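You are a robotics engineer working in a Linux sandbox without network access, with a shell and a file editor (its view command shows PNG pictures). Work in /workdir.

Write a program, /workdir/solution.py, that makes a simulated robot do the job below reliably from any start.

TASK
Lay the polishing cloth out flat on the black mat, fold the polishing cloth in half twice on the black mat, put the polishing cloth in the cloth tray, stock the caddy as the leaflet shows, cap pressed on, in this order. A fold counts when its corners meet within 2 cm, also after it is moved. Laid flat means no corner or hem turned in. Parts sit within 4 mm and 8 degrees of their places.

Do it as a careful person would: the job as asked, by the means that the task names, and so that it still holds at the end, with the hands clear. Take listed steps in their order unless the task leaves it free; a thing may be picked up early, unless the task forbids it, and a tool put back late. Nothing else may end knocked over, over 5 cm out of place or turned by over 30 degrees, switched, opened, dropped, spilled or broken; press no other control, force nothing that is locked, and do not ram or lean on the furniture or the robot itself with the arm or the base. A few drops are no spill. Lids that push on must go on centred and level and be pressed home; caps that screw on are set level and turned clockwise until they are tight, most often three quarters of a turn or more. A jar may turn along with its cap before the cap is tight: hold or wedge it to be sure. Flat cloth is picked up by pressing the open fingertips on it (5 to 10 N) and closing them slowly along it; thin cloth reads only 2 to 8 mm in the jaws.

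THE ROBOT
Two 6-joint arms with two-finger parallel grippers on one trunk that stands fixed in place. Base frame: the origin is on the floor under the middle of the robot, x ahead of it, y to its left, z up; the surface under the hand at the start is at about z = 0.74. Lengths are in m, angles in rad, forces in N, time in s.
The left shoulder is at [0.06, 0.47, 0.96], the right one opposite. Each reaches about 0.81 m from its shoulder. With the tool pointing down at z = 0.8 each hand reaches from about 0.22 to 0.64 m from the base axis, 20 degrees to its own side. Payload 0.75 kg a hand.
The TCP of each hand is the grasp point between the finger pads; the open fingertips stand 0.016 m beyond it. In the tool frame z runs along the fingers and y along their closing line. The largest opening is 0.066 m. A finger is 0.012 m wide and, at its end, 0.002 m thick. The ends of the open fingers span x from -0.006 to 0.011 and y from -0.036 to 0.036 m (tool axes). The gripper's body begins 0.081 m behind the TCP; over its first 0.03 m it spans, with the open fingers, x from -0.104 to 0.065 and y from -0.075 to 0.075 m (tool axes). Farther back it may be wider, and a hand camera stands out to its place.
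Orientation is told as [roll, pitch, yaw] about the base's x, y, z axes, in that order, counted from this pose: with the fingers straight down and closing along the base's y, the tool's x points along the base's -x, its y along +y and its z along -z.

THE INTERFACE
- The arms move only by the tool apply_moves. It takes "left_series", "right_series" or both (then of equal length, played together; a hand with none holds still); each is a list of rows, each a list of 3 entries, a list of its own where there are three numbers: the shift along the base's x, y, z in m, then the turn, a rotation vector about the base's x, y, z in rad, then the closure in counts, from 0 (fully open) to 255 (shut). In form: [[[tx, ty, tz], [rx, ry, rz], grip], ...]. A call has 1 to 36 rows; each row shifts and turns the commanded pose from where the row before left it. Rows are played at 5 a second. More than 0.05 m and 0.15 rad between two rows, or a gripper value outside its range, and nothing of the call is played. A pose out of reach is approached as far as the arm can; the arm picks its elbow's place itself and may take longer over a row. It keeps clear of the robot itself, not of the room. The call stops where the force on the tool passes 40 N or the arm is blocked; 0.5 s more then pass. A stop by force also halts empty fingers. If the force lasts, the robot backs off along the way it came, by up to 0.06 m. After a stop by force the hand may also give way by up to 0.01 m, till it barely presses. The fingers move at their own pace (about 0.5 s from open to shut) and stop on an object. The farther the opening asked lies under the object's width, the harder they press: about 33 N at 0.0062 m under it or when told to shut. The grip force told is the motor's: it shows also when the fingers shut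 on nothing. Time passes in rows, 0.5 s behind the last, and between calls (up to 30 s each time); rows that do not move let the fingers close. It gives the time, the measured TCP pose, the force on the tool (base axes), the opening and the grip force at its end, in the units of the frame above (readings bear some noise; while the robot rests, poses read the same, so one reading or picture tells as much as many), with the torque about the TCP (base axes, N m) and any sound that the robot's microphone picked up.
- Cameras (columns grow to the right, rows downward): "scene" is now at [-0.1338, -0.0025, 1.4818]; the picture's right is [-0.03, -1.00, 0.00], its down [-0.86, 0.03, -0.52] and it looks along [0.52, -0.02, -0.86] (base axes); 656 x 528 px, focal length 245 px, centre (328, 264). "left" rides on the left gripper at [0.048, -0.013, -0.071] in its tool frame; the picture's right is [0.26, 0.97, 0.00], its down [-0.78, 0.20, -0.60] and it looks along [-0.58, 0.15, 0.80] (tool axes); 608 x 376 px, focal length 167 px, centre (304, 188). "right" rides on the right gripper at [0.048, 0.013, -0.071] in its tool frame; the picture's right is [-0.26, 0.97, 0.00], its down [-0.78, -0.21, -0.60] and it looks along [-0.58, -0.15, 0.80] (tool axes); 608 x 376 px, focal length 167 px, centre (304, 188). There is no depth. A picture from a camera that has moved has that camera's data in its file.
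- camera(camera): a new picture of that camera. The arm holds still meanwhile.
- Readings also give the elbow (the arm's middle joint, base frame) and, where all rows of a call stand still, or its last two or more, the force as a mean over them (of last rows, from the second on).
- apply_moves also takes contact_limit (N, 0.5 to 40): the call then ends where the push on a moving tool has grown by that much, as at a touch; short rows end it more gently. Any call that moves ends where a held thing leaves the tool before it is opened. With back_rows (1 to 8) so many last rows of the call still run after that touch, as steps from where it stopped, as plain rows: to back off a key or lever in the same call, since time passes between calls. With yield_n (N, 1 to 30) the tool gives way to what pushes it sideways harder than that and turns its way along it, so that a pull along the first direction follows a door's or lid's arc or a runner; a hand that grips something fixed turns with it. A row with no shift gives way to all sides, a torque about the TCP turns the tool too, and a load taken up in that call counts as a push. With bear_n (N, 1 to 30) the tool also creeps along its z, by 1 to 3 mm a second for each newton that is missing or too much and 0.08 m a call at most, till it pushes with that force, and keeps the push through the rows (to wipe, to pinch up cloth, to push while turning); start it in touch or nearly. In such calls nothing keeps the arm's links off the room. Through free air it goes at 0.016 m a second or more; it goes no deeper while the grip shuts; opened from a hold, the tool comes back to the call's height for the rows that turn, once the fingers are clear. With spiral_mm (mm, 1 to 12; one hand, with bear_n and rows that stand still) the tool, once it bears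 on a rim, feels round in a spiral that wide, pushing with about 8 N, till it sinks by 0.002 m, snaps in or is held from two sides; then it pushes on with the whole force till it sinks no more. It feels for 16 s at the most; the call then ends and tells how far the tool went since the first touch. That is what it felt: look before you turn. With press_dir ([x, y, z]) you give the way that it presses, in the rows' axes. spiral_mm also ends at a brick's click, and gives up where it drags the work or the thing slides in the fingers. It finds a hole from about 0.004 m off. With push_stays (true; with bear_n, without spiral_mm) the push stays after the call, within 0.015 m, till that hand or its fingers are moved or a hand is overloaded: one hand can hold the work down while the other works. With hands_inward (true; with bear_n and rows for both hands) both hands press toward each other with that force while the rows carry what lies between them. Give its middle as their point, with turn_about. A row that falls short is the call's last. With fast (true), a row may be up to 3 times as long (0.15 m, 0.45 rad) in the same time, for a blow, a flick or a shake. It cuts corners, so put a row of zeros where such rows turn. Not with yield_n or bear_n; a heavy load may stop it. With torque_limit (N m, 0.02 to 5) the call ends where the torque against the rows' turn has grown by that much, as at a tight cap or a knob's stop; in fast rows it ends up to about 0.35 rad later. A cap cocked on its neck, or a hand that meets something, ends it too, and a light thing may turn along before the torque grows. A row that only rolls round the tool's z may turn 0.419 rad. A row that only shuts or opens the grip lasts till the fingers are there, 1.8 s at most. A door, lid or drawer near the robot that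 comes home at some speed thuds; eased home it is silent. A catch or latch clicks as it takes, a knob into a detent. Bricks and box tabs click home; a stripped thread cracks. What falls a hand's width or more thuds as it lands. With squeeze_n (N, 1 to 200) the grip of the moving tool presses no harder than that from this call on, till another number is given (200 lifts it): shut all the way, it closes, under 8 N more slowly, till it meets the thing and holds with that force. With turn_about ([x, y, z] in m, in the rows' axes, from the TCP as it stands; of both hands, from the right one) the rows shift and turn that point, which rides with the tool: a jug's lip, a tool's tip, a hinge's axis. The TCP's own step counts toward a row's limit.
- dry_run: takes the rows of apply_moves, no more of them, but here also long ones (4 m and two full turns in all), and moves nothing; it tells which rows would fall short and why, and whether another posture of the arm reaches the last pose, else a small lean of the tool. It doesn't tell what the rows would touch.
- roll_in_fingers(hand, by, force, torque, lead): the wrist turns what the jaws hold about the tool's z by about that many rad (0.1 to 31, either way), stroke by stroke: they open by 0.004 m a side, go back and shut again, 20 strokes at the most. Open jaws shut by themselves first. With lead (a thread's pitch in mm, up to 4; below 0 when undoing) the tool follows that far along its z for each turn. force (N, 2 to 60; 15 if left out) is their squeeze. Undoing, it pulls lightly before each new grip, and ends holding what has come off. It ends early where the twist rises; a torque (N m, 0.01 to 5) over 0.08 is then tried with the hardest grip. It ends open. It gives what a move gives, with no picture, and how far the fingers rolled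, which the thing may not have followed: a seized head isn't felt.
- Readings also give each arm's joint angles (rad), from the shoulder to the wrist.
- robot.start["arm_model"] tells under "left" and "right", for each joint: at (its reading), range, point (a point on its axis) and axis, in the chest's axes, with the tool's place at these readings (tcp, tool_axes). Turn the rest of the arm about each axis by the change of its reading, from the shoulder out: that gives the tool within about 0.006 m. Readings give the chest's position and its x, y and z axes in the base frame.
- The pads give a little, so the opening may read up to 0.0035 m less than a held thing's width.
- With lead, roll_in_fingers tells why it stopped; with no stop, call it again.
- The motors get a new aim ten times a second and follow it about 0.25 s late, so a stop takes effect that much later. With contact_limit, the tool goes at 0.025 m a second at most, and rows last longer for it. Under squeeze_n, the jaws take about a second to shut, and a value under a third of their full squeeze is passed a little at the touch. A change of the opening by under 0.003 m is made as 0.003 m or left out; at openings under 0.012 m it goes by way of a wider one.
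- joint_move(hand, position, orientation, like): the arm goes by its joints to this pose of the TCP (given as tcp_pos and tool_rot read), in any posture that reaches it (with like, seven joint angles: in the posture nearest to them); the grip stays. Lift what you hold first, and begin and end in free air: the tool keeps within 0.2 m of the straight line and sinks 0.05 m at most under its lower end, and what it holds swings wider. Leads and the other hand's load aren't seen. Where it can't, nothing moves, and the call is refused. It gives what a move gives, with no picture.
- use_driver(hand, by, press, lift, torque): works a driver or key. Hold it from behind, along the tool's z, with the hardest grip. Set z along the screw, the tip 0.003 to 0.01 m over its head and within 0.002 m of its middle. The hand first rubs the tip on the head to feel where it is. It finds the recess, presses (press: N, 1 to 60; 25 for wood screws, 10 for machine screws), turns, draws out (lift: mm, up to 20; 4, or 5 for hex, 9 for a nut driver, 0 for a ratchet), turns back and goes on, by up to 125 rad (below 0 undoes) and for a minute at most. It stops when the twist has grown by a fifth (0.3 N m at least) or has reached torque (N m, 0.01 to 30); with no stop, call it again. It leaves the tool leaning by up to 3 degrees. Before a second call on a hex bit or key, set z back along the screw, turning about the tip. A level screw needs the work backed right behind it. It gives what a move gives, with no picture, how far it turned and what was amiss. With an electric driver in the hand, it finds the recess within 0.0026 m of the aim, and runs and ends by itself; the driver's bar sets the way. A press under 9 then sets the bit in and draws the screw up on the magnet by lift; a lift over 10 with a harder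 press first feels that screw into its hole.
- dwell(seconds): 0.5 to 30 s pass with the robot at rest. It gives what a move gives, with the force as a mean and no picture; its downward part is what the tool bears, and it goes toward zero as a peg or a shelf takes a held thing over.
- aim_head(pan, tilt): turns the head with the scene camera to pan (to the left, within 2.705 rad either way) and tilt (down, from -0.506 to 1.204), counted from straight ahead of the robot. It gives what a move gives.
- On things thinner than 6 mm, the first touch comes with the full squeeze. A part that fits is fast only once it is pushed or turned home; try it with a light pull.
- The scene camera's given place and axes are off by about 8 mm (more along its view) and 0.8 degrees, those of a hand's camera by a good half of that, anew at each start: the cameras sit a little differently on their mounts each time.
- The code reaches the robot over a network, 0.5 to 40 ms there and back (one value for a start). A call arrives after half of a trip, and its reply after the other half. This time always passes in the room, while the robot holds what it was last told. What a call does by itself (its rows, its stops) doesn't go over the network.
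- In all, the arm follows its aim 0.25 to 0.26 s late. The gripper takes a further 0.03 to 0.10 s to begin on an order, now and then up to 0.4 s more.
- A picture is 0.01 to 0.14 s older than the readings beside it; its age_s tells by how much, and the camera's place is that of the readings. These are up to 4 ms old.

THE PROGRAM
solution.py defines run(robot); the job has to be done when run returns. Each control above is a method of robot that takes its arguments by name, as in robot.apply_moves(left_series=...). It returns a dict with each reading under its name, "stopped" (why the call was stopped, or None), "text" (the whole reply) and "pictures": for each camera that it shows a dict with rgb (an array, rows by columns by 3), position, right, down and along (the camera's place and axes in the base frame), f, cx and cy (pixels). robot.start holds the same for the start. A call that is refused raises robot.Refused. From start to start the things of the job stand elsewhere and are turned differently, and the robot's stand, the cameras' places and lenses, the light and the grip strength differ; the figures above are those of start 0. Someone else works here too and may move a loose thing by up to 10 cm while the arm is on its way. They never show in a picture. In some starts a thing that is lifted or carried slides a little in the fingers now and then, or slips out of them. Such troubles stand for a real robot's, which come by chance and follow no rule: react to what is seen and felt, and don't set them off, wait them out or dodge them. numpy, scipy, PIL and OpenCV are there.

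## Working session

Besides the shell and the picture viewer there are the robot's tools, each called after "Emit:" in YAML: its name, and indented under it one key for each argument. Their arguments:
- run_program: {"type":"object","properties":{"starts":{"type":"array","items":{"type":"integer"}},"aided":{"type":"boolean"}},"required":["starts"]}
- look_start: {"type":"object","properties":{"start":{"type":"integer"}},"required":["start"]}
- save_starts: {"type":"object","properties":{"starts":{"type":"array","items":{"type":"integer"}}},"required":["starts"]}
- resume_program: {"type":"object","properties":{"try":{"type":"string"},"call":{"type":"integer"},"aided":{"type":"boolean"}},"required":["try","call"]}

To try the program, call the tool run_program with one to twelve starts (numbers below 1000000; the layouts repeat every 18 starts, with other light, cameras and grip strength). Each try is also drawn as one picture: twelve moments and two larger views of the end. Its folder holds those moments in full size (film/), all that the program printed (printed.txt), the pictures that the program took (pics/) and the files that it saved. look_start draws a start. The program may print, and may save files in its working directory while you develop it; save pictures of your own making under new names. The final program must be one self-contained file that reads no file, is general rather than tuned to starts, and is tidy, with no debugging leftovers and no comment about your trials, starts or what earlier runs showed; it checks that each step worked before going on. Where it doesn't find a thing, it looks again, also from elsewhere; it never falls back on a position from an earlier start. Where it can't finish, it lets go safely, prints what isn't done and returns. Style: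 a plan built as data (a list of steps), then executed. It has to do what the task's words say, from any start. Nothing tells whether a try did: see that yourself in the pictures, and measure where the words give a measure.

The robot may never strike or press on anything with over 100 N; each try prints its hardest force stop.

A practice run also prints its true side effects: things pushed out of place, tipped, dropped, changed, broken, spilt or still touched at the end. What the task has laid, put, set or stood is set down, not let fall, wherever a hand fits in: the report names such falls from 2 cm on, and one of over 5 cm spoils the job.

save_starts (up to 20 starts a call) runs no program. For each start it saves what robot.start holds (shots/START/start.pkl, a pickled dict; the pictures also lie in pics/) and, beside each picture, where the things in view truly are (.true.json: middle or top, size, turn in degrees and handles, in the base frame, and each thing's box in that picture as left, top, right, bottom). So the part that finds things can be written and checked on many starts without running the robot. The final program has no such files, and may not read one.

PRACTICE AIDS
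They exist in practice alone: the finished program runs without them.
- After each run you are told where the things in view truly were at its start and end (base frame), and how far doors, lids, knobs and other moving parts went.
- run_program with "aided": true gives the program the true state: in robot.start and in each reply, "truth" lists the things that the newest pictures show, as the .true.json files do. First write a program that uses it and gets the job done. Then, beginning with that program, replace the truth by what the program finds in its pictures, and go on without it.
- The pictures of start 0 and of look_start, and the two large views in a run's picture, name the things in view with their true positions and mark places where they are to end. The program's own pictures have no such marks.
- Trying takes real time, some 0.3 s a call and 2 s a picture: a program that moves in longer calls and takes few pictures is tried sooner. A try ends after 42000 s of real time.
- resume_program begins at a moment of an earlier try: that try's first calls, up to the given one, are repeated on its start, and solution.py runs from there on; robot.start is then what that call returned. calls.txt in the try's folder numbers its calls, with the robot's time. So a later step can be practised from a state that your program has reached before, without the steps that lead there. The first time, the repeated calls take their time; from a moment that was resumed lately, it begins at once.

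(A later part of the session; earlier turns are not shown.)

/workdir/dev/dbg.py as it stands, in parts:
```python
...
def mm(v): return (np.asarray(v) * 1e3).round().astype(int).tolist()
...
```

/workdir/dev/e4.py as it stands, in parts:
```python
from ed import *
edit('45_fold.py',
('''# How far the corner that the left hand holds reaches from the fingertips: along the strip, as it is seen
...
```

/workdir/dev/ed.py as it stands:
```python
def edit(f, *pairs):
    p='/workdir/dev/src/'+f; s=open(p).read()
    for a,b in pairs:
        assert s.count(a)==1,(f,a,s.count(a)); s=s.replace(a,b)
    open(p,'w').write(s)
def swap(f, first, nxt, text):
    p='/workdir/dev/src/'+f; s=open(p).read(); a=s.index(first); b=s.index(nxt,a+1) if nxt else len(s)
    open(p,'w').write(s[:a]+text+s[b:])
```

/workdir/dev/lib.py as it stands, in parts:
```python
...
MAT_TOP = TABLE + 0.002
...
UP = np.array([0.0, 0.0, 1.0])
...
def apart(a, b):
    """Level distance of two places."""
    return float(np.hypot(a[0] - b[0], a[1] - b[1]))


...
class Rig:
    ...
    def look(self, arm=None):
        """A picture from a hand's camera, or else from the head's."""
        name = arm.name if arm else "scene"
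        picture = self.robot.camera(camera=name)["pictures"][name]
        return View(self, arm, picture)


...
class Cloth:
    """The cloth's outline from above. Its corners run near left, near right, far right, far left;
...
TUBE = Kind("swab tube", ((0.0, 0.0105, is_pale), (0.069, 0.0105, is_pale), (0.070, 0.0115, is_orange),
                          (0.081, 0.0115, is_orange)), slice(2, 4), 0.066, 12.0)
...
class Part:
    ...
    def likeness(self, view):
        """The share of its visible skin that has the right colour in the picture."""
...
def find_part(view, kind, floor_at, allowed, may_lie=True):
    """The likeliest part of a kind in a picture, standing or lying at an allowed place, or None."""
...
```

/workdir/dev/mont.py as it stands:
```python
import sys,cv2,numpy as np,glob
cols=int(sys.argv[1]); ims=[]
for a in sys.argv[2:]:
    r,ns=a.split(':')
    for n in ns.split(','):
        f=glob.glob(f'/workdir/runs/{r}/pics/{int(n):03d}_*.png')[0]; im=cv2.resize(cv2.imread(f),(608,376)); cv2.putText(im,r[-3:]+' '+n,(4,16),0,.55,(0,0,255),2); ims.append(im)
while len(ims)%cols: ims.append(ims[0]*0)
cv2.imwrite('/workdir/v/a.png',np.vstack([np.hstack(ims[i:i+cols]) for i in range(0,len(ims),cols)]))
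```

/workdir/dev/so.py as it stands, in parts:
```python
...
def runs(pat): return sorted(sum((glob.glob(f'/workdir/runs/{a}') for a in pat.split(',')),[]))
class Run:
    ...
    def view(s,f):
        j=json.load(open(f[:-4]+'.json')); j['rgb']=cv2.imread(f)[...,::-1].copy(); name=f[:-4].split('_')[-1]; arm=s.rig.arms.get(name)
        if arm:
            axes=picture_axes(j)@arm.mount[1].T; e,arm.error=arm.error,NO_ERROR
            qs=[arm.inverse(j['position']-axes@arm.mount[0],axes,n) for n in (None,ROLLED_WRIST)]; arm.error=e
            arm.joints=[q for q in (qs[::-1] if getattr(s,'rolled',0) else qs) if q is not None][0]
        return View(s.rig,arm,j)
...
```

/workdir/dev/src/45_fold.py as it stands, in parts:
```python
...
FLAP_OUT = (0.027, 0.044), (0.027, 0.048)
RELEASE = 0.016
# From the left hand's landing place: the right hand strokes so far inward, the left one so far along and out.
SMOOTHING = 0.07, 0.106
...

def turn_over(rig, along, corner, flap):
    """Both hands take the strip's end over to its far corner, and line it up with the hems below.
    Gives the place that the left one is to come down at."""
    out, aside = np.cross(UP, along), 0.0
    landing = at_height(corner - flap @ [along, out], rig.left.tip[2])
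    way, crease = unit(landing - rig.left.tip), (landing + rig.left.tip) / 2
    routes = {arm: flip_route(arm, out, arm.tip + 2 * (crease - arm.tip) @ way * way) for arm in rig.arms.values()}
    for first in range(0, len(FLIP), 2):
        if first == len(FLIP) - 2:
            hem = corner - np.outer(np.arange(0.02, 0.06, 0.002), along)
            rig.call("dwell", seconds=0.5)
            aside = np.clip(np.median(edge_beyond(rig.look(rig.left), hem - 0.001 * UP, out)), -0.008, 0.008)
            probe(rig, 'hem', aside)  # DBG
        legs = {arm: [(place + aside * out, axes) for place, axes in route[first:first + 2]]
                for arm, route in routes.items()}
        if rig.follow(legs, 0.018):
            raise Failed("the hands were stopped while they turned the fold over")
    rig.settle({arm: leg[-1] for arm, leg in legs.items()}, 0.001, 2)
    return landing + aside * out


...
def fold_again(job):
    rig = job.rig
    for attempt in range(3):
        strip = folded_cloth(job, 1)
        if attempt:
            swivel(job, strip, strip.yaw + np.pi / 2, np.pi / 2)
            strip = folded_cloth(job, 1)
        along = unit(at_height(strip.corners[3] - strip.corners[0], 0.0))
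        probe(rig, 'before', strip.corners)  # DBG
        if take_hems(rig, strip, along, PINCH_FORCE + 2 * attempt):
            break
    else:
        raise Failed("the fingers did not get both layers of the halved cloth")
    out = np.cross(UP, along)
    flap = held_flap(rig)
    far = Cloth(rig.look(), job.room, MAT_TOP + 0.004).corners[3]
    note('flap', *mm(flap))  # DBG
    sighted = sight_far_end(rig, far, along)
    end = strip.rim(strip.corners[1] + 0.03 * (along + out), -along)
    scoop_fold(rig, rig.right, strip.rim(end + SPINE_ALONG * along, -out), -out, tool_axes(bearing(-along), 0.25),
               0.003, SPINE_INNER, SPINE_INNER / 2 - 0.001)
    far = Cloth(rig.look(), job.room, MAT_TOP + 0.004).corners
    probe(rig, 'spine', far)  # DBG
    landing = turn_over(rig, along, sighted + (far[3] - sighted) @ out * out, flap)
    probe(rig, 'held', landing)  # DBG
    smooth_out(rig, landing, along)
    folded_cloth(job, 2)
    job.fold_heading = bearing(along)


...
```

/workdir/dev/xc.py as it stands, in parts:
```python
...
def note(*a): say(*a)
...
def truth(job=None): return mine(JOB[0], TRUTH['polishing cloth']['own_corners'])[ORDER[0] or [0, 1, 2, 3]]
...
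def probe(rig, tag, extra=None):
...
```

```bash
cd /workdir/dev && PYTHONPATH=. python3 - <<'EOF'
from ed import *
edit('45_fold.py',
("""RELEASE = 0.016
""","""# From the left fingertips to the strip's far end, where no slack is left to push that end on.
TAUT_STRIP = 0.2435
RELEASE = 0.016
"""),
("""def turn_over(rig, along, corner, flap):""",
"""def settled_corner(tip, sighted, drawn, along):
    \"\"\"Where the far corner will lie: the scoop has drawn it aside and back, and slack will push it on.\"\"\"
    creep = 0.7 * (TAUT_STRIP - (sighted - tip) @ along) + 0.55 * drawn
    return sighted + drawn * np.cross(UP, along) + np.clip(creep, -0.009, 0.008) * along


def turn_over(rig, along, corner, flap):"""),
("""    far = Cloth(rig.look(), job.room, MAT_TOP + 0.004).corners
    probe(rig, 'spine', far)  # DBG
    landing = turn_over(rig, along, sighted + (far[3] - sighted) @ out * out, flap)
""","""    moved = Cloth(rig.look(), job.room, MAT_TOP + 0.004).corners[3]
    probe(rig, 'spine', np.array([moved] * 4))  # DBG
    note('creep', mm((settled_corner(rig.left.tip, sighted, (moved - far) @ out, along) - sighted) @ along))  # DBG
    landing = turn_over(rig, along, settled_corner(rig.left.tip, sighted, (moved - far) @ out, along), flap)
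"""))
EOF
cd ..; cat dev/x67.py; rm -f v/lock*; python3 dev/build.py dbg.py xh.py xc.py x45.py; rm -rf runs/1[45]*/pics
```

```text
def keep(tag, v):
    pickle.dump(dict(rgb=v.rgb, place=v.place, axes=v.axes, f=v.f, centre=v.centre, c=truth(), L=JOB[0].rig.left.pose, R=JOB[0].rig.right.pose), open('view_%s.pkl' % tag, 'wb'))
def inspect(job, tag):
    L = job.rig.left; c = at_height(Cloth(job.overview(), job.room, MAT_TOP + 0.006).corners[3], MAT_TOP); L.grip = 0
    try: keep(tag, job.look_from(L, L.within_reach(c + [0.0, -0.01, 0.035], tool_axes(-1.57, 0.5))))
    except Failed: say('no view')
_stage_end, _tunnel, _feel = stage_end, tunnel, feel_mat
def stage_end(job, step, trouble=None):
    if SHORT.get(step.name) == 'f2': inspect(job, 'f2_0')
    _stage_end(job, step, trouble)
FORCE = {'tunnel': 0, 'high': 0}
def tunnel(*a):
    FORCE['tunnel'] -= 1
    return (0.0, 0.0) if FORCE['tunnel'] >= 0 else _tunnel(*a)
def feel_mat(*a):
    FORCE['high'] -= 1
    return _feel(*a) + 0.007 * (FORCE['high'] >= 0)
VARS = [{}]
def main(robot):
    V = variant() % len(VARS); FORCE.update(VARS[V]); say('V%d' % V); STOP[0] = True
    try:
        job = JOB[0] = Job(Spy(robot)); undone = execute(job, PLAN[:8]); say(undone)
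    except SystemError: pass
    finally: print(' | '.join(LINE))
```

Emit:
run_program:
  starts: [753,754,755,756,757,758,759,760,761,762,763,764]
  aided: true

```text
start 753: the program ran to its end; ended at 863 s after 565 calls; force stops 0; side effects: none; picture: runs/177_start753/film.png
truly, at the start (base frame, m): polishing cloth middle [0.346, 0.282, 0.74], its own corners [[0.213, 0.46, 0.741], [0.192, 0.161, 0.704], [0.47, 0.111, 0.744], [0.513, 0.411, 0.741]], 100% lying open; black mat top [0.455, -0.05, 0.742], turned -90.0 degrees; cloth tray top [0.393, -0.436, 0.744], turned -88.0 degrees; cleaning caddy middle [0.597, 0.25, 0.756], turned 102.0 degrees; dropper bottle middle [0.652, -0.333, 0.78], turned -154.0 degrees; dust blower middle [0.711, -0.5, 0.797], turned -66.0 degrees; swab tube middle [0.629, -0.405, 0.78], turned 26.0 degrees; dropper cap middle [0.553, -0.335, 0.75], turned 77.0 degrees; cloth tray middle [0.393, -0.436, 0.752], turned -88.0 degrees
truly, at the end (base frame, m): polishing cloth middle [0.397, -0.432, 0.749], its own corners [[0.334, -0.358, 0.75], [0.326, -0.355, 0.745], [0.326, -0.35, 0.747], [0.335, -0.359, 0.749]], 28% lying open; black mat top [0.455, -0.05, 0.742], turned -90.0 degrees; cloth tray top [0.393, -0.436, 0.744], turned -88.0 degrees; cleaning caddy middle [0.597, 0.25, 0.756], turned 102.0 degrees; dropper bottle middle [0.608, 0.197, 0.792], turned -123.0 degrees; dust blower middle [0.594, 0.254, 0.811], turned 8.0 degrees; swab tube middle [0.585, 0.306, 0.792], turned 25.0 degrees; dropper cap middle [0.608, 0.197, 0.826], turned 120.0 degrees; cloth tray middle [0.393, -0.436, 0.752], turned -88.0 degrees
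   [call 383 stopped: stopped in row 10 (left hand): it sank and bears again, or is held from two sides; the commanded pose is now the measured one]
V0 | F1,1,-3,0 | flat5 | turn@157 5,5 | t-4/-0 | t11/-0 | t-4/9 | dz-0.7 | s0.0 | seen 41 38 | flap 40 41 | creep -9 | f2@306 x 5 -2 7 y 1 -8 -10 W13 | dz-0.9 | w8.2 | tray@342 x 0 9 8 y 5 -4 -3 W13 | SPIRAL [2, -1, -1] | BT5@ower | BT5@tube | SPIRAL [0, -1, -3] | BT5@tube | nozzle 3 | END ttle[0, -1, 0]  cap[0, -1, 0] ower[-2, 0, 2] t5 tube[0, -1, 0] | []

start 754: the program ran to its end; ended at 777 s after 537 calls; force stops 0; side effects: none; picture: runs/177_start754/film.png
truly, at the start (base frame, m): polishing cloth middle [0.349, 0.298, 0.741], its own corners [[0.213, 0.473, 0.741], [0.188, 0.173, 0.714], [0.477, 0.131, 0.744], [0.514, 0.428, 0.741]], 100% lying open; black mat top [0.455, -0.05, 0.742], turned -90.0 degrees; cloth tray top [0.378, -0.414, 0.744], turned -90.0 degrees; cleaning caddy middle [0.566, 0.367, 0.756], turned -122.0 degrees; dropper bottle middle [0.564, -0.343, 0.78], turned -120.0 degrees; dust blower middle [0.555, -0.435, 0.797], turned -102.0 degrees; swab tube middle [0.662, -0.397, 0.78], turned -64.0 degrees; dropper cap middle [0.672, -0.5, 0.75], turned 95.0 degrees; cloth tray middle [0.378, -0.414, 0.752], turned -90.0 degrees
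truly, at the end (base frame, m): polishing cloth middle [0.376, -0.415, 0.75], its own corners [[0.31, -0.339, 0.749], [0.305, -0.347, 0.745], [0.304, -0.342, 0.747], [0.305, -0.341, 0.749]], 25% lying open; black mat top [0.455, -0.05, 0.742], turned -90.0 degrees; cloth tray top [0.378, -0.414, 0.744], turned -90.0 degrees; cleaning caddy middle [0.567, 0.367, 0.756], turned -122.0 degrees; dropper bottle middle [0.595, 0.411, 0.792], turned -120.0 degrees; dust blower middle [0.565, 0.363, 0.809], turned -60.0 degrees; swab tube middle [0.535, 0.318, 0.792], turned -64.0 degrees; dropper cap middle [0.595, 0.411, 0.826], turned 164.0 degrees; cloth tray middle [0.378, -0.414, 0.752], turned -90.0 degrees
   [call 337 stopped: stopped in row 10 (left hand): it sank and bears again, or is held from two sides; the commanded pose is now the measured one]
Looking again for the dropper cap: the dropper cap is not where it was.
V0 | F-1,-2,-2,6 | F-1,2,-6,7 | flat5 | turn@151 5,6 | t-0/8 | dz-1.1 | s0.0 | seen 40 35 | flap 39 36 | creep 0 | f2@263 x 5 7 9 y 2 -1 -10 W14 | dz-2.4 | w3.8 | tray@298 x -1 0 5 y 5 6 8 W10 | SPIRAL [2, -1, -1] | nozzle 1 | END ttle[0, -1, 0]  cap[0, -1, 0] ower[0, 0, 0] tube[-1, 1, 0] | []

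start 755: the program ran to its end; ended at 838 s after 567 calls; force stops 0; side effects: none; picture: runs/177_start755/film.png
truly, at the start (base frame, m): polishing cloth middle [0.363, 0.294, 0.754], its own corners [[0.311, 0.366, 0.741], [0.277, 0.201, 0.745], [0.458, 0.208, 0.755], [0.456, 0.375, 0.741]], 37% lying open; black mat top [0.455, -0.05, 0.742], turned -90.0 degrees; cloth tray top [0.405, -0.427, 0.744], turned -105.0 degrees; cleaning caddy middle [0.559, 0.204, 0.757], turned 107.0 degrees; dropper bottle middle [0.753, -0.406, 0.78], turned -103.0 degrees; dust blower middle [0.599, -0.289, 0.797], turned 49.0 degrees; swab tube middle [0.665, -0.5, 0.78], turned 71.0 degrees; dropper cap middle [0.749, -0.347, 0.75], turned 21.0 degrees; cloth tray middle [0.405, -0.427, 0.752], turned -105.0 degrees
truly, at the end (base frame, m): polishing cloth middle [0.4, -0.424, 0.75], its own corners [[0.347, -0.337, 0.751], [0.355, -0.334, 0.745], [0.358, -0.329, 0.75], [0.354, -0.336, 0.75]], 28% lying open; black mat top [0.455, -0.05, 0.742], turned -90.0 degrees; cloth tray top [0.405, -0.427, 0.744], turned -105.0 degrees; cleaning caddy middle [0.561, 0.207, 0.757], turned 105.0 degrees; dropper bottle middle [0.575, 0.157, 0.794], turned -89.0 degrees; dust blower middle [0.561, 0.213, 0.811], turned 79.0 degrees; swab tube middle [0.547, 0.264, 0.793], turned 69.0 degrees; dropper cap middle [0.575, 0.157, 0.828], turned -72.0 degrees; cloth tray middle [0.405, -0.427, 0.752], turned -105.0 degrees
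Could not put the caddy back: the caddy is not where it was.
   [call 498 stopped: stopped in row 10 (left hand): it sank and bears again, or is held from two sides; the commanded pose is now the measured one]
   [call 550 stopped: stopped in row 10 (left hand): it sank and bears again, or is held from two sides; the commanded pose is now the measured one]
V0 | F-5,0,-3,0 | flat4 | hover 0.83 [0, 1, 0] | turn@152 6,4 | t-2/8 | dz-0.6 | s0.0 | seen 40 36 | flap 39 38 | creep 6 | f2@264 x 6 1 1 y 0 1 4 W8 | dz-1.0 | w8.0 | tray@303 x 3 -1 -8 y 5 -2 -3 W14 | hover 0.14 [15, -13, 0] | FAIL@312 | hover 0.82 [0, 1, 0] | SPIRAL [3, 0, -1] | BT4@ower | BT4@tube | SPIRAL [0, -2, -2] | nozzle 3 | END ttle[0, 1, 2]  cap[0, 1, 2] ower[1, 2, 2] tube[1, 0, 1] | []

start 756: the program ran to its end; ended at 895 s after 611 calls; force stops 0; side effects: none; picture: runs/177_start756/film.png
truly, at the start (base frame, m): polishing cloth middle [0.363, 0.294, 0.754], its own corners [[0.311, 0.366, 0.741], [0.277, 0.201, 0.745], [0.458, 0.208, 0.755], [0.456, 0.375, 0.741]], 37% lying open; black mat top [0.455, -0.05, 0.742], turned -90.0 degrees; cloth tray top [0.365, -0.395, 0.744], turned -90.0 degrees; cleaning caddy middle [0.516, 0.227, 0.757], turned -81.0 degrees; dropper bottle middle [0.533, -0.288, 0.78], turned 96.0 degrees; dust blower middle [0.644, -0.338, 0.797], turned 45.0 degrees; swab tube middle [0.545, -0.378, 0.78], turned -37.0 degrees; dropper cap middle [0.367, -0.574, 0.75], turned 5.0 degrees; cloth tray middle [0.365, -0.395, 0.752], turned -90.0 degrees
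truly, at the end (base frame, m): polishing cloth middle [0.367, -0.391, 0.75], its own corners [[0.29, -0.327, 0.75], [0.299, -0.32, 0.745], [0.297, -0.313, 0.752], [0.297, -0.322, 0.75]], 28% lying open; black mat top [0.455, -0.05, 0.742], turned -90.0 degrees; cloth tray top [0.365, -0.395, 0.744], turned -90.0 degrees; cleaning caddy middle [0.516, 0.227, 0.757], turned -82.0 degrees; dropper bottle middle [0.509, 0.28, 0.792], turned 96.0 degrees; dust blower middle [0.517, 0.224, 0.811], turned 59.0 degrees; swab tube middle [0.525, 0.17, 0.794], turned -36.0 degrees; dropper cap middle [0.509, 0.281, 0.826], turned 180.0 degrees; cloth tray middle [0.365, -0.395, 0.752], turned -90.0 degrees
V0 | N-33,-1,-6,3 | F-4,-6,-4,2 | F-6,4,-7,2 | flat6 | hover 0.81 [0, 1, 0] | turn@182 6,7 | t-5/2 | t-4/2 | t-2/8 | dz-2.2 | s0.0 | seen 41 37 | flap 40 39 | creep -2 | f2@330 x 7 0 0 y 2 2 6 W9 | dz-1.3 | w8.0 | tray@365 x -2 -2 -8 y 7 -2 -7 W15 | hover 0.83 [0, 1, 0] | nozzle 2 | END ttle[0, 1, 0]  cap[0, 2, 0] ower[0, 1, 2] tube[1, 1, 2] | []

start 757: the program ran to its end; ended at 757 s after 525 calls; force stops 0; side effects: none; picture: runs/177_start757/film.png
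truly, at the start (base frame, m): polishing cloth middle [0.363, 0.262, 0.742], its own corners [[0.219, 0.43, 0.741], [0.197, 0.129, 0.738], [0.5, 0.102, 0.744], [0.522, 0.401, 0.741]], 100% lying open; black mat top [0.455, -0.05, 0.742], turned -90.0 degrees; cloth tray top [0.397, -0.404, 0.744], turned -90.0 degrees; cleaning caddy middle [0.551, 0.267, 0.756], turned -114.0 degrees; dropper bottle middle [0.555, -0.472, 0.78], turned 18.0 degrees; dust blower middle [0.697, -0.512, 0.797], turned 58.0 degrees; swab tube middle [0.541, -0.601, 0.78], turned 134.0 degrees; dropper cap middle [0.569, -0.357, 0.75], turned -67.0 degrees; cloth tray middle [0.397, -0.404, 0.752], turned -90.0 degrees
truly, at the end (base frame, m): polishing cloth middle [0.398, -0.396, 0.75], its own corners [[0.328, -0.328, 0.751], [0.324, -0.327, 0.745], [0.323, -0.322, 0.747], [0.338, -0.317, 0.749]], 27% lying open; black mat top [0.455, -0.05, 0.742], turned -90.0 degrees; cloth tray top [0.397, -0.404, 0.744], turned -90.0 degrees; cleaning caddy middle [0.551, 0.267, 0.756], turned -114.0 degrees; dropper bottle middle [0.573, 0.315, 0.792], turned 21.0 degrees; dust blower middle [0.551, 0.263, 0.809], turned 127.0 degrees; swab tube middle [0.527, 0.213, 0.792], turned -166.0 degrees; dropper cap middle [0.573, 0.315, 0.826], turned 22.0 degrees; cloth tray middle [0.397, -0.404, 0.752], turned -90.0 degrees
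Looking again for the dust blower: a part slipped out of the fingers.
V0 | F3,5,-2,2 | flat4 | turn@127 9,5 | t-1/11 | dz-2.6 | s0.0 | seen 43 45 | flap 42 48 | creep 3 | f2@244 x 6 14 13 y 2 -11 -12 W18 | dz-1.0 | w10.2 | tray@281 x -1 14 4 y 5 10 -1 W18 | BT90@ower | nozzle 2 | END ttle[1, 0, 0]  cap[1, 0, 0] ower[2, 0, 0] tube[0, 0, 0] | []

start 758: the program ran to its end; ended at 1068 s after 693 calls; force stops 0; side effects: none; picture: runs/177_start758/film.png
truly, at the start (base frame, m): polishing cloth middle [0.363, 0.294, 0.754], its own corners [[0.311, 0.366, 0.741], [0.277, 0.201, 0.745], [0.458, 0.208, 0.755], [0.456, 0.375, 0.741]], 37% lying open; black mat top [0.455, -0.05, 0.742], turned -90.0 degrees; cloth tray top [0.396, -0.436, 0.744], turned -90.0 degrees; cleaning caddy middle [0.557, 0.181, 0.757], turned -103.0 degrees; dropper bottle middle [0.67, -0.318, 0.78], turned 177.0 degrees; dust blower middle [0.609, -0.573, 0.797], turned 76.0 degrees; swab tube middle [0.404, -0.581, 0.78], turned -71.0 degrees; dropper cap middle [0.636, -0.372, 0.75], turned -178.0 degrees; cloth tray middle [0.396, -0.436, 0.752], turned -90.0 degrees
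truly, at the end (base frame, m): polishing cloth middle [0.405, -0.437, 0.749], its own corners [[0.34, -0.356, 0.75], [0.346, -0.362, 0.745], [0.343, -0.359, 0.747], [0.34, -0.355, 0.748]], 26% lying open; black mat top [0.455, -0.05, 0.742], turned -90.0 degrees; cloth tray top [0.396, -0.436, 0.744], turned -90.0 degrees; cleaning caddy middle [0.558, 0.183, 0.757], turned -103.0 degrees; dropper bottle middle [0.57, 0.235, 0.792], turned 177.0 degrees; dust blower middle [0.558, 0.179, 0.811], turned -144.0 degrees; swab tube middle [0.292, 0.007, 0.753], turned 51.0 degrees; dropper cap middle [0.57, 0.236, 0.826], turned 150.0 degrees; cloth tray middle [0.396, -0.436, 0.752], turned -90.0 degrees
Looking again for the swab tube: a part slipped out of the fingers.
Looking again for the swab tube: the swab tube is not where it was.
Looking again for the swab tube: the swab tube is not in view.
Looking again for the swab tube: the swab tube is not where it was.
Looking again for the swab tube: the swab tube is not where it was.
Looking again for the swab tube: the swab tube is not in view.
Looking again for the swab tube: the swab tube is not where it was.
Looking again for the swab tube: the swab tube is not where it was.
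Could not put the swab tube in the caddy: the swab tube is not in its place.
V0 | N-12,2,-5,-2 | F1,1,-2,-1 | flat5 | hover 0.80 [1, 0, 0] | turn@166 4,5 | t1/7 | dz-2.1 | s0.0 | seen 45 35 | flap 44 37 | creep 1 | f2@279 x 2 3 11 y 5 9 3 W12 | dz-1.6 | w3.4 | tray@311 x -3 -6 -6 y 3 7 6 W10 | hover 0.81 [1, 0, 0] | FAIL@683 | nozzle 1 | END ttle[0, 1, 0]  cap[0, 2, 0] ower[1, 0, 2] tube[-253, -119, -39] t90 | ['put the swab tube in the caddy']

start 759: the program ran to its end; ended at 701 s after 493 calls; force stops 0; side effects: none; picture: runs/177_start759/film.png
truly, at the start (base frame, m): polishing cloth middle [0.396, 0.272, 0.743], its own corners [[0.224, 0.409, 0.741], [0.261, 0.109, 0.743], [0.56, 0.15, 0.751], [0.527, 0.436, 0.741]], 100% lying open; black mat top [0.455, -0.05, 0.742], turned -90.0 degrees; cloth tray top [0.388, -0.415, 0.744], turned -90.0 degrees; cleaning caddy middle [0.555, 0.283, 0.756], turned -100.0 degrees; dropper bottle middle [0.709, -0.347, 0.78], turned -117.0 degrees; dust blower middle [0.411, -0.589, 0.797], turned 131.0 degrees; swab tube middle [0.656, -0.523, 0.78], turned -160.0 degrees; dropper cap middle [0.55, -0.29, 0.75], turned 29.0 degrees; cloth tray middle [0.388, -0.415, 0.752], turned -90.0 degrees
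truly, at the end (base frame, m): polishing cloth middle [0.399, -0.414, 0.75], its own corners [[0.338, -0.332, 0.75], [0.341, -0.331, 0.745], [0.34, -0.33, 0.747], [0.34, -0.331, 0.749]], 26% lying open; black mat top [0.455, -0.05, 0.742], turned -90.0 degrees; cloth tray top [0.388, -0.415, 0.744], turned -90.0 degrees; cleaning caddy middle [0.555, 0.283, 0.756], turned -100.0 degrees; dropper bottle middle [0.565, 0.335, 0.792], turned -88.0 degrees; dust blower middle [0.554, 0.281, 0.809], turned 40.0 degrees; swab tube middle [0.545, 0.226, 0.792], turned -158.0 degrees; dropper cap middle [0.565, 0.335, 0.826], turned -17.0 degrees; cloth tray middle [0.388, -0.415, 0.752], turned -90.0 degrees
V0 | F0,5,-4,4 | flat4 | turn@117 4,4 | t-3/7 | dz-1.3 | s0.0 | seen 40 34 | flap 39 35 | creep -3 | f2@234 x 4 1 4 y 2 3 -3 W7 | dz-1.4 | w10.1 | tray@269 x -1 -1 -3 y 1 0 -1 W6 | nozzle 1 | END ttle[1, 0, 0]  cap[1, 0, 0] ower[0, 2, 0] tube[0, 1, 0] | []

start 760: the program ran to its end; ended at 902 s after 636 calls; force stops 0; side effects: none; picture: runs/177_start760/film.png
truly, at the start (base frame, m): polishing cloth middle [0.359, 0.364, 0.74], its own corners [[0.184, 0.476, 0.708], [0.245, 0.184, 0.741], [0.538, 0.256, 0.742], [0.463, 0.548, 0.741]], 100% lying open; black mat top [0.455, -0.05, 0.742], turned -90.0 degrees; cloth tray top [0.405, -0.406, 0.744], turned -100.0 degrees; cleaning caddy middle [0.551, 0.295, 0.756], turned 95.0 degrees; dropper bottle middle [0.582, -0.495, 0.78], turned 120.0 degrees; dust blower middle [0.616, -0.421, 0.797], turned -32.0 degrees; swab tube middle [0.551, -0.568, 0.78], turned 48.0 degrees; dropper cap middle [0.608, -0.346, 0.75], turned 62.0 degrees; cloth tray middle [0.405, -0.406,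 0.752], turned -100.0 degrees
truly, at the end (base frame, m): polishing cloth middle [0.399, -0.404, 0.749], its own corners [[0.336, -0.317, 0.75], [0.348, -0.323, 0.745], [0.345, -0.319, 0.747], [0.344, -0.315, 0.749]], 26% lying open; black mat top [0.455, -0.05, 0.742], turned -90.0 degrees; cloth tray top [0.405, -0.406, 0.744], turned -100.0 degrees; cleaning caddy middle [0.551, 0.295, 0.756], turned 95.0 degrees; dropper bottle middle [0.556, 0.242, 0.792], turned 119.0 degrees; dust blower middle [0.551, 0.299, 0.809], turned -15.0 degrees; swab tube middle [0.546, 0.353, 0.792], turned 78.0 degrees; dropper cap middle [0.556, 0.242, 0.826], turned 177.0 degrees; cloth tray middle [0.405, -0.406, 0.752], turned -100.0 degrees
Looking again for the dropper cap: the cap is not where it was.
Looking again for the dropper cap: a place is out of the left arm's reach.
   [call 619 stopped: stopped in row 10 (left hand): it sank and bears again, or is held from two sides; the commanded pose is now the measured one]
V0 | hover 0.78 [0, 0, 0] | F-2,-6,-4,3 | F-5,-5,0,2 | F-3,-3,-6,3 | flat6 | turn@174 4,8 | t-1/7 | dz-2.4 | s0.0 | seen 43 38 | flap 42 40 | creep 2 | f2@289 x 3 5 8 y 5 6 9 W13 | dz-2.1 | w3.7 | tray@329 x -3 -4 -12 y 4 8 6 W14 | hover 0.83 [0, 1, 0] | SPIRAL [1, -1, -2] | nozzle 2 | END ttle[0, 0, 0]  cap[0, 0, 0] ower[0, 0, 0] tube[0, 0, 0] | []

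start 761: the program ran to its end; ended at 875 s after 598 calls; force stops 0; side effects: none; picture: runs/177_start761/film.png
truly, at the start (base frame, m): polishing cloth middle [0.409, 0.319, 0.741], its own corners [[0.254, 0.477, 0.741], [0.251, 0.175, 0.741], [0.555, 0.167, 0.742], [0.558, 0.467, 0.741]], 100% lying open; black mat top [0.455, -0.05, 0.742], turned -90.0 degrees; cloth tray top [0.38, -0.397, 0.744], turned -94.0 degrees; cleaning caddy middle [0.594, 0.324, 0.756], turned 98.0 degrees; dropper bottle middle [0.705, -0.269, 0.78], turned 14.0 degrees; dust blower middle [0.714, -0.375, 0.797], turned 174.0 degrees; swab tube middle [0.567, -0.531, 0.78], turned 108.0 degrees; dropper cap middle [0.612, -0.306, 0.75], turned 33.0 degrees; cloth tray middle [0.38, -0.397, 0.752], turned -94.0 degrees
truly, at the end (base frame, m): polishing cloth middle [0.385, -0.401, 0.749], its own corners [[0.325, -0.319, 0.75], [0.324, -0.322, 0.745], [0.327, -0.318, 0.748], [0.321, -0.319, 0.749]], 27% lying open; black mat top [0.455, -0.05, 0.742], turned -90.0 degrees; cloth tray top [0.38, -0.397, 0.744], turned -94.0 degrees; cleaning caddy middle [0.595, 0.323, 0.756], turned 97.0 degrees; dropper bottle middle [0.601, 0.271, 0.792], turned 60.0 degrees; dust blower middle [0.596, 0.326, 0.809], turned -113.0 degrees; swab tube middle [0.588, 0.381, 0.792], turned 108.0 degrees; dropper cap middle [0.601, 0.271, 0.826], turned 42.0 degrees; cloth tray middle [0.38, -0.397, 0.752], turned -94.0 degrees
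   [call 385 stopped: stopped in row 10 (left hand): it sank and bears again, or is held from two sides; the commanded pose is now the measured one]
Looking again for the dropper cap: the cap is not where it was.
V0 | hover 0.76 [0, 1, 0] | F-1,-7,-1,6 | F0,3,0,0 | flat5 | turn@172 5,4 | t-2/8 | dz-0.7 | s0.0 | seen 40 34 | flap 39 35 | creep 3 | f2@283 x 4 -2 1 y -1 4 -3 W8 | dz-2.1 | w3.3 | tray@316 x 3 -3 1 y 4 3 3 W6 | hover 0.83 [0, 1, 0] | SPIRAL [2, -1, -2] | nozzle 1 | END ttle[0, 0, 0]  cap[0, 0, 0] ower[2, -1, 0] tube[0, 0, 0] | []

start 762: the program ran to its end; ended at 793 s after 526 calls; force stops 0; side effects: none; picture: runs/177_start762/film.png
truly, at the start (base frame, m): polishing cloth middle [0.333, 0.284, 0.739], its own corners [[0.195, 0.444, 0.712], [0.194, 0.141, 0.707], [0.476, 0.131, 0.744], [0.481, 0.433, 0.741]], 100% lying open; black mat top [0.455, -0.05, 0.742], turned -90.0 degrees; cloth tray top [0.365, -0.395, 0.744], turned -90.0 degrees; cleaning caddy middle [0.591, 0.314, 0.756], turned 40.0 degrees; dropper bottle middle [0.611, -0.399, 0.78], turned -141.0 degrees; dust blower middle [0.501, -0.579, 0.797], turned -57.0 degrees; swab tube middle [0.602, -0.299, 0.78], turned -66.0 degrees; dropper cap middle [0.647, -0.464, 0.75], turned -48.0 degrees; cloth tray middle [0.365, -0.395, 0.752], turned -90.0 degrees
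truly, at the end (base frame, m): polishing cloth middle [0.365, -0.394, 0.749], its own corners [[0.296, -0.324, 0.749], [0.29, -0.323, 0.745], [0.289, -0.32, 0.747], [0.3, -0.322, 0.748]], 26% lying open; black mat top [0.455, -0.05, 0.742], turned -90.0 degrees; cloth tray top [0.365, -0.395, 0.744], turned -90.0 degrees; cleaning caddy middle [0.591, 0.314, 0.756], turned 40.0 degrees; dropper bottle middle [0.55, 0.28, 0.792], turned -146.0 degrees; dust blower middle [0.594, 0.316, 0.809], turned -143.0 degrees; swab tube middle [0.635, 0.352, 0.792], turned -69.0 degrees; dropper cap middle [0.55, 0.28, 0.826], turned -67.0 degrees; cloth tray middle [0.365, -0.395, 0.752], turned -90.0 degrees
V0 | F-1,-2,-1,-1 | F-4,-5,-2,4 | F-3,-4,0,4 | flat6 | turn@150 6,4 | t-0/10 | dz-2.5 | s0.0 | seen 42 42 | flap 41 45 | creep -3 | f2@266 x 4 3 6 y 1 -5 -3 W8 | dz-1.3 | w8.4 | tray@304 x -1 10 6 y 3 1 -1 W11 | nozzle 2 | END ttle[-1, 0, 0]  cap[-1, 0, 0] ower[0, -1, 0] tube[-1, 0, 0] | []

start 763: the program ran to its end; ended at 785 s after 530 calls; force stops 0; side effects: none; picture: runs/177_start763/film.png
truly, at the start (base frame, m): polishing cloth middle [0.383, 0.274, 0.742], its own corners [[0.263, 0.46, 0.741], [0.201, 0.164, 0.74], [0.495, 0.096, 0.744], [0.547, 0.388, 0.775]], 100% lying open; black mat top [0.455, -0.05, 0.742], turned -90.0 degrees; cloth tray top [0.373, -0.416, 0.744], turned -93.0 degrees; cleaning caddy middle [0.571, 0.316, 0.756], turned 100.0 degrees; dropper bottle middle [0.59, -0.338, 0.78], turned 133.0 degrees; dust blower middle [0.572, -0.589, 0.797], turned -32.0 degrees; swab tube middle [0.599, -0.509, 0.78], turned -102.0 degrees; dropper cap middle [0.652, -0.345, 0.75], turned -81.0 degrees; cloth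 tray middle [0.373, -0.416, 0.752], turned -93.0 degrees
truly, at the end (base frame, m): polishing cloth middle [0.374, -0.411, 0.749], its own corners [[0.303, -0.338, 0.75], [0.309, -0.339, 0.745], [0.308, -0.336, 0.747], [0.31, -0.332, 0.749]], 26% lying open; black mat top [0.455, -0.05, 0.742], turned -90.0 degrees; cloth tray top [0.373, -0.416, 0.744], turned -93.0 degrees; cleaning caddy middle [0.571, 0.316, 0.756], turned 100.0 degrees; dropper bottle middle [0.58, 0.264, 0.792], turned 134.0 degrees; dust blower middle [0.572, 0.321, 0.809], turned 14.0 degrees; swab tube middle [0.562, 0.373, 0.792], turned -102.0 degrees; dropper cap middle [0.58, 0.264, 0.826], turned 0.0 degrees; cloth tray middle [0.373, -0.416, 0.752], turned -93.0 degrees
   [call 346 stopped: stopped in row 10 (left hand): it sank and bears again, or is held from two sides; the commanded pose is now the measured one]
V0 | F2,-2,-1,3 | N-5,1,-5,6 | F0,0,-5,4 | flat6 | turn@152 5,4 | t-1/9 | dz-2.0 | s0.0 | seen 40 36 | flap 39 38 | creep -4 | f2@265 x 6 9 8 y 1 -2 -3 W11 | dz-0.4 | w4.6 | tray@302 x -1 1 -6 y 3 7 1 W9 | SPIRAL [2, 0, -3] | nozzle 1 | END ttle[0, 0, 0]  cap[0, 0, 0] ower[2, 1, 0] tube[1, -1, 0] | []

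start 764: the program ran to its end; ended at 766 s after 519 calls; force stops 0; side effects: none; picture: runs/177_start764/film.png
truly, at the start (base frame, m): polishing cloth middle [0.363, 0.347, 0.741], its own corners [[0.224, 0.52, 0.741], [0.193, 0.219, 0.736], [0.493, 0.181, 0.742], [0.525, 0.482, 0.741]], 100% lying open; black mat top [0.455, -0.05, 0.742], turned -90.0 degrees; cloth tray top [0.375, -0.396, 0.744], turned -87.0 degrees; cleaning caddy middle [0.609, 0.339, 0.756], turned 52.0 degrees; dropper bottle middle [0.566, -0.418, 0.78], turned 56.0 degrees; dust blower middle [0.505, -0.565, 0.797], turned -72.0 degrees; swab tube middle [0.727, -0.376, 0.78], turned 8.0 degrees; dropper cap middle [0.556, -0.346, 0.75], turned 36.0 degrees; cloth tray middle [0.375, -0.396, 0.752], turned -87.0 degrees
truly, at the end (base frame, m): polishing cloth middle [0.382, -0.396, 0.749], its own corners [[0.31, -0.318, 0.751], [0.317, -0.321, 0.745], [0.314, -0.32, 0.747], [0.318, -0.32, 0.749]], 26% lying open; black mat top [0.455, -0.05, 0.742], turned -90.0 degrees; cloth tray top [0.375, -0.396, 0.744], turned -87.0 degrees; cleaning caddy middle [0.609, 0.339, 0.756], turned 52.0 degrees; dropper bottle middle [0.578, 0.296, 0.792], turned 56.0 degrees; dust blower middle [0.611, 0.342, 0.809], turned -41.0 degrees; swab tube middle [0.644, 0.385, 0.792], turned 67.0 degrees; dropper cap middle [0.578, 0.296, 0.826], turned -16.0 degrees; cloth tray middle [0.375, -0.396, 0.752], turned -87.0 degrees
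   [call 502 stopped: stopped in row 10 (left hand): it sank and bears again, or is held from two sides; the commanded pose is now the measured one]
V0 | F3,1,-7,2 | F-2,-1,-5,3 | flat5 | turn@139 6,4 | t-6/1 | t1/8 | dz-1.8 | s0.0 | seen 42 40 | flap 41 43 | creep -1 | f2@258 x 1 -1 0 y 3 1 7 W12 | dz-1.6 | w7.3 | tray@296 x -3 1 -7 y 1 1 3 W10 | SPIRAL [2, -1, -1] | nozzle 1 | END ttle[2, -1, 0]  cap[2, -1, 0] ower[-1, -1, 0] tube[-1, 0, 0] | []
```

```bash
cd /workdir; ls runs/177_start758/pics | grep png | tail -62 | tr '\n' ' '; sed -n 1,205p dev/src/50_things.py | sed -n '40,205p' | grep -v "# DBG$"; cat dev/so.py
```

```text
354_left.png 370_scene.png 374_left.png 376_scene.png 380_left.png 385_right.png 403_left.png 423_scene.png 427_left.png 429_scene.png 433_left.png 438_right.png 456_left.png 461_left.png 467_left.png 490_scene.png 494_left.png 507_scene.png 511_left.png 513_scene.png 517_left.png 522_right.png 540_left.png 559_scene.png 563_left.png 565_scene.png 569_left.png 574_right.png 591_left.png 603_scene.png 607_left.png 611_left.png 614_scene.png 618_left.png 623_right.png 627_right.png 631_right.png 636_left.png 640_left.png 645_right.png 648_scene.png 652_left.png 657_right.png 660_scene.png 664_left.png 669_right.png 672_scene.png 676_left.png 681_right.png 685_right.png 689_right.png 694_left.png 698_left.png 703_right.png 705_scene.png 709_left.png 714_right.png 717_scene.png 721_left.png 726_right.png 733_left.png 736_scene.png 
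    @property
    def radius(self):
        return max(row[1] for row in self.profile)

    def slices(self, step):
        """Heights and radii at even steps."""
        heights = np.linspace(0.0, self.height, int(self.height / step) + 2)
        return heights, np.interp(heights, *list(zip(*self.profile))[:2])


BOTTLE = Kind("dropper bottle", ((0.0, 0.015, is_brown), (0.016, 0.015, is_pale), (0.047, 0.015, is_brown),
                                 (0.053, 0.0145, is_brown), (0.059, 0.008, is_brown), (0.062, 0.007, is_pale),
                                 (0.080, 0.002, is_pale)), slice(2, 6), 0.042, 12.0)
BLOWER = Kind("dust blower", ((0.0, 0.012, is_blue), (0.008, 0.0195, is_blue), (0.020, 0.0225, is_blue),
                              (0.034, 0.023, is_blue), (0.053, 0.0205, is_blue), (0.065, 0.0135, is_blue),
                              (0.070, 0.007, is_blue), (0.071, 0.0045, is_dark), (0.115, 0.002, is_dark)),
              slice(0, 7), 0.033, 12.0)
TUBE = Kind("swab tube", ((0.0, 0.0105, is_pale), (0.069, 0.0105, is_pale), (0.070, 0.0115, is_orange),
                          (0.081, 0.0115, is_orange)), slice(2, 4), 0.066, 12.0)
CAP = Kind("dropper cap", ((0.0, 0.01, is_red), (0.024, 0.0095, is_red)), slice(0, 2), 0.012, FULL_SQUEEZE)
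KINDS = BOTTLE, CAP, BLOWER, TUBE
CAP_SEAT = 0.062
CADDY_SIDES = np.array([0.161, 0.071])
CADDY_PLATE = 0.010
WELL_FLOOR = 0.012
WELL_RIM = 0.032
WELL_WALL = 0.0035
# Place along the caddy and inner radius.
WELLS = {BOTTLE: (-0.0528, 0.0165), BLOWER: (0.0045, 0.0247), TUBE: (0.0587, 0.0117)}
ROUND = np.array([heading(a) for a in np.linspace(0, 2 * np.pi, 24, endpoint=False)])


@dataclass
class Part:
    """A round thing's place: the middle of its foot, and the way to its top."""
    kind: Kind
    foot: np.ndarray
    axis: np.ndarray

    @classmethod
    def resting(cls, kind, middle, floor, yaw=None):
        """Standing, or lying toward `yaw`, with its mark's middle above `middle`."""
        if yaw is None:
            return cls(kind, at_height(middle, floor), UP)
        height = np.mean([row[0] for row in kind.profile[kind.mark]])
        return cls(kind, at_height(middle, floor + kind.radius) - height * heading(yaw), heading(yaw))

    @property
    def upright(self):
        return self.axis[2] > 0.9

    def at(self, height):
        return self.foot + np.multiply.outer(height, self.axis)

    def spokes(self):
        first = unit(np.cross(self.axis, [1.0, 0.0, 0.0] if self.upright else UP))
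        return ROUND @ np.array([first, np.cross(self.axis, first), self.axis])

    def mark_points(self):
        return np.concatenate([self.at(h) + r * self.spokes() for h, r, _ in self.kind.profile[self.kind.mark]])

    def balls(self):
        heights, radii = self.kind.slices(0.01)
        return self.at(np.clip(heights, radii / 2, self.kind.height - radii / 2)), radii

    def gaps(self, points):
        """How far the points lie from the part."""
        heights, radii = self.kind.slices(0.004)
        along = (points - self.foot) @ self.axis
        out = np.linalg.norm(points - self.at(along), axis=1)
        return np.hypot(along[:, None] - heights, np.maximum(out[:, None] - radii, 0.0)).min(1)

    def likeness(self, view):
        """The share of its visible skin that has the right colour in the picture."""
        rows = self.kind.profile + ((self.kind.height, 0.0, None),)
        spokes, hits, weights = self.spokes(), [], []
        for (h0, r0, colour), (h1, r1, _) in zip(rows, rows[1:]):
            normals = (h1 - h0) * spokes + (r0 - r1) * self.axis
            for share in (0.2, 0.5, 0.8):
                h, r = h0 + share * (h1 - h0), r0 + share * (r1 - r0)
                points = self.at(h) + r * spokes
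                facing = normals @ unit(view.place - self.at(h))
                shown = facing > 0.3 * np.linalg.norm(normals[0])
                hits.append(colour(view.colours(points[shown])))
                weights.append(r * facing[shown])
        return float(np.concatenate(hits) @ np.concatenate(weights) / np.concatenate(weights).sum())


def hollowness(view, cap):
    """Above zero where the cap's foot shows a dark hole, below zero where its top does."""
    way = np.sign(cap.axis @ (view.place - cap.at(CAP.height / 2)))
    end = cap.at(CAP.height * (way > 0))
    middle, ring = (np.median(view.colours(end + radius * cap.spokes())[:, 0]) for radius in (0.002, 0.008))
    return -way * np.log((ring + 3) / (middle + 3))


def nozzle_offset(view, blower):
    """How far the dark root of the blower's nozzle lies from its place on the blue bulb."""
    shifts = np.array([(x, y, 0.0) for x, y in itertools.product(np.arange(-0.014, 0.0145, 0.001), repeat=2)])
    rings = blower.at(0.071) + shifts[:, None, None] + np.multiply.outer([0.002, 0.0035, 0.006, 0.007], ROUND)
    return np.linalg.norm(shifts[np.argmax(is_blue(view.colours(rings)).mean(2) @ [-1, -1, 1, 1])])


def mark_reach(view, blob, colour):
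    """How far a coloured blob reaches in the picture toward all sides, finer than a pixel."""
    tint = view.balanced @ ([0.0, -1.1, 1.0] if colour is is_blue else [1.0, -1.25, 0.0])
    near = cv2.dilate(blob.astype(np.uint8), np.ones((5, 5))) > 0
    pixels = (np.argwhere(near)[:, None, ::-1] + np.mgrid[-1:2, -1:2].reshape(2, -1).T / 3).reshape(-1, 2)
    core = np.argwhere(ndimage.binary_erosion(blob))[:, ::-1]
    return (np.r_[pixels[sample(tint, pixels) > 0.3 * np.median(tint[blob])], core] @ ROUND[:, :2].T).max(0)


def fit_mark(view, reach, placed, guess):
    """Varies the numbers that `placed` turns into a part till its mark covers the blob."""
    def miss(numbers):
        model = (view.pixels(placed(numbers[1:]).mark_points()) @ ROUND[:, :2].T).max(0)
        return np.r_[model + numbers[0] - reach, numbers[0] + 0.5]
    fit = least_squares(miss, np.r_[0.0, guess], loss="cauchy", f_scale=0.7, x_scale="jac", max_nfev=30)
    return placed(fit.x[1:]), float(np.median(np.abs(fit.fun)))


def find_part(view, kind, floor_at, allowed, may_lie=True):
    """The likeliest part of a kind in a picture, standing or lying at an allowed place, or None."""
    mark = kind.profile[kind.mark]
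    colour, height, best = mark[0][2], np.mean([row[0] for row in mark]), (0.55, None)
    for blob in blobs(colour(view.balanced), 5)[:25]:
        pixel, guesses = np.argwhere(blob).mean(0)[::-1], []
        for yaw in [None, *np.arange(0.0, 6.2 * may_lie, np.pi / 6)]:
            floor = floor_at(view.on_level(pixel, TABLE + height))
            middle = view.on_level(pixel, floor + (height if yaw is None else kind.radius))
            if allowed(middle):
                part = Part.resting(kind, middle, floor, yaw)
                area = cv2.contourArea(cv2.convexHull(view.pixels(part.mark_points()).astype(np.float32)))
                if 0.2 < blob.sum() / area < 1.7:
                    guesses.append((part.likeness(view) + 0.1 * part.upright, floor, middle, yaw))
        for _, floor, middle, yaw in sorted(guesses, key=first_item, reverse=True)[:7 if kind is CAP else 2]:
            part, miss = fit_mark(view, mark_reach(view, blob, colour),
                                  lambda n: Part.resting(kind, n, floor, *n[2:]),
                                  middle[:2] if yaw is None else np.r_[middle[:2], yaw])
            miss *= np.linalg.norm(part.foot - view.place) / view.f
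            as_usual = part.upright != (kind is CAP and may_lie)
            best = max(best, (part.likeness(view) + 0.15 * as_usual - miss / 0.008, part), key=first_item)
    return best[1]


@dataclass
class Caddy:
    """The middle of the caddy's underside, and the way from the bottle's well to the tube's."""
    middle: np.ndarray
    yaw: float

    def seat(self, kind):
        """A part in its place."""
        if kind is CAP:
            return Part(CAP, self.seat(BOTTLE).at(CAP_SEAT), UP)
        return Part(kind, self.middle + WELLS[kind][0] * heading(self.yaw) + WELL_FLOOR * UP, UP)

    def wells(self):
        return [Part(Kind("well", ((0.0, inner + WELL_WALL), (WELL_RIM, inner + WELL_WALL))),
                     self.middle + along * heading(self.yaw), UP) for along, inner in WELLS.values()]


def caddy_edges():
    """The plate's outline and the wells' inner rims: points, ways to the bright side, and whose they are."""
    edges = [(np.r_[(way / 2 + s * np.cross(UP, way))[:2] * CADDY_SIDES, CADDY_PLATE], -way, "plate")
# offline scene views of runs
import sys,glob,os,json,pickle; sys.path.insert(0,'/workdir/dev')
import lib
from lib import *
np.set_printoptions(precision=3,suppress=True,linewidth=190)
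lib.probe=lib.report=lambda *a:0; lib.note=lambda *a:0
def runs(pat): return sorted(sum((glob.glob(f'/workdir/runs/{a}') for a in pat.split(',')),[]))
class Run:
    def __init__(s,r):
        s.r=r; s.name=r.split('/')[-1].replace('start',''); st=sorted(glob.glob(r+'/state*.pkl'),key=lambda f:int(f.split('state')[-1][:-4]))
        s.ok=bool(st)
        if not st: return
        room,se,arms,s.truth,_=pickle.load(open(st[-1],'rb'))
        class Rb: start=pickle.load(open('/workdir/shots/0/start.pkl','rb'))
        s.rig=Rig(Rb); s.rig.scene_error=se; s.room=Room(room)
        for h,a in s.rig.arms.items(): a.error,a.mount=arms[h][:2]
        s.pics=sorted(glob.glob(r+'/pics/*.png'),key=lambda f:int(os.path.basename(f).split('_')[0]))
        s.scenes=[f for f in s.pics if 'scene' in f and int(os.path.basename(f).split('_')[0])>5]
        s.calls=[l.split() for l in open(r+'/calls.txt') if l.split() and l.split()[0].isdigit()]
        s.res=pickle.load(open(r+'/res.pkl','rb')) if os.path.exists(r+'/res.pkl') else []
    def view(s,f):
        j=json.load(open(f[:-4]+'.json')); j['rgb']=cv2.imread(f)[...,::-1].copy(); name=f[:-4].split('_')[-1]; arm=s.rig.arms.get(name)
        if arm:
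            axes=picture_axes(j)@arm.mount[1].T; e,arm.error=arm.error,NO_ERROR
            qs=[arm.inverse(j['position']-axes@arm.mount[0],axes,n) for n in (None,ROLLED_WRIST)]; arm.error=e
            arm.joints=[q for q in (qs[::-1] if getattr(s,'rolled',0) else qs) if q is not None][0]
        return View(s.rig,arm,j)
    def at(s,rec,off=0): return s.pics[len(s.pics)-1-sum(1 for c in s.calls if c[3].startswith('camera') and int(c[0])>rec['call'])+off]
    def mine(s,p): return s.room.mat+(np.asarray(p)-s.truth['black mat*']['top'])@rot_z(s.room.mat_yaw).T
```

```bash
cd /workdir && python3 dev/mont.py 2 177_start758:591,611,631,636,657,669; cd dev; python3 - <<'EOF'
from so import *
r=Run(runs('177_start758')[0]); print({k:v for k,v in r.truth['swab tube'].items() if k in('centre','tilt','yaw')})
for n in (603,611,614,631,636,648,657,660,669,689,694,705,714):
    f=[p for p in r.pics if '/%03d_'%n in p][0]; v=r.view(f)
    p=find_part(v,TUBE,lambda q:MAT_TOP,lambda q:apart(q,(.292,.007))<.1)
    q=find_part(v,TUBE,lambda q:MAT_TOP,lambda q:.2<q[0]<.8 and -.6<q[1]<.1)
    print(n,f[-9:-4],v.place,[(a.foot,a.axis,round(a.likeness(v),2)) if a else None for a in (p,q)])
EOF
```

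```text
{'centre': [0.404, -0.581, 0.78], 'yaw': -71.0, 'tilt': 0}
603 scene [-0.125 -0.001  1.488] [(array([ 0.375, -0.   ,  0.753]), array([-0.524,  0.852,  0.   ]), 0.99), (array([0.716, 0.02 , 0.742]), array([0., 0., 1.]), 0.94)]
611 _left [0.288 0.12  0.844] [(array([ 0.321, -0.021,  0.753]), array([-0.762,  0.647,  0.   ]), 0.97), (array([ 0.321, -0.021,  0.753]), array([-0.762,  0.647,  0.   ]), 0.97)]
614 scene [-0.125 -0.001  1.488] [(array([ 0.323, -0.015,  0.753]), array([-0.795,  0.606,  0.   ]), 1.0), (array([0.716, 0.02 , 0.742]), array([0., 0., 1.]), 0.94)]
631 right [ 0.371 -0.17   1.024] [None, (array([0.71 , 0.007, 0.742]), array([0., 0., 1.]), 0.9)]
636 _left [0.43  0.128 1.022] [None, (array([0.716, 0.027, 0.742]), array([0., 0., 1.]), 0.86)]
648 scene [-0.125 -0.001  1.488] [(array([ 0.324, -0.014,  0.753]), array([-0.809,  0.588,  0.   ]), 0.98), (array([0.716, 0.02 , 0.742]), array([0., 0., 1.]), 0.94)]
657 right [ 0.321 -0.027  0.851] [None, None]
660 scene [-0.125 -0.001  1.488] [(array([ 0.323, -0.016,  0.753]), array([-0.794,  0.608,  0.   ]), 1.0), (array([0.716, 0.02 , 0.742]), array([0., 0., 1.]), 0.94)]
669 right [ 0.32  -0.028  0.851] [None, None]
689 right [ 0.371 -0.17   1.024] [None, (array([0.71 , 0.006, 0.742]), array([0., 0., 1.]), 0.91)]
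694 _left [0.43  0.126 1.025] [None, (array([0.717, 0.029, 0.742]), array([0., 0., 1.]), 0.88)]
705 scene [-0.125 -0.001  1.488] [(array([ 0.323, -0.015,  0.753]), array([-0.796,  0.605,  0.   ]), 1.0), (array([0.716, 0.02 , 0.742]), array([0., 0., 1.]), 0.95)]
714 right [ 0.32  -0.028  0.85 ] [None, None]
```

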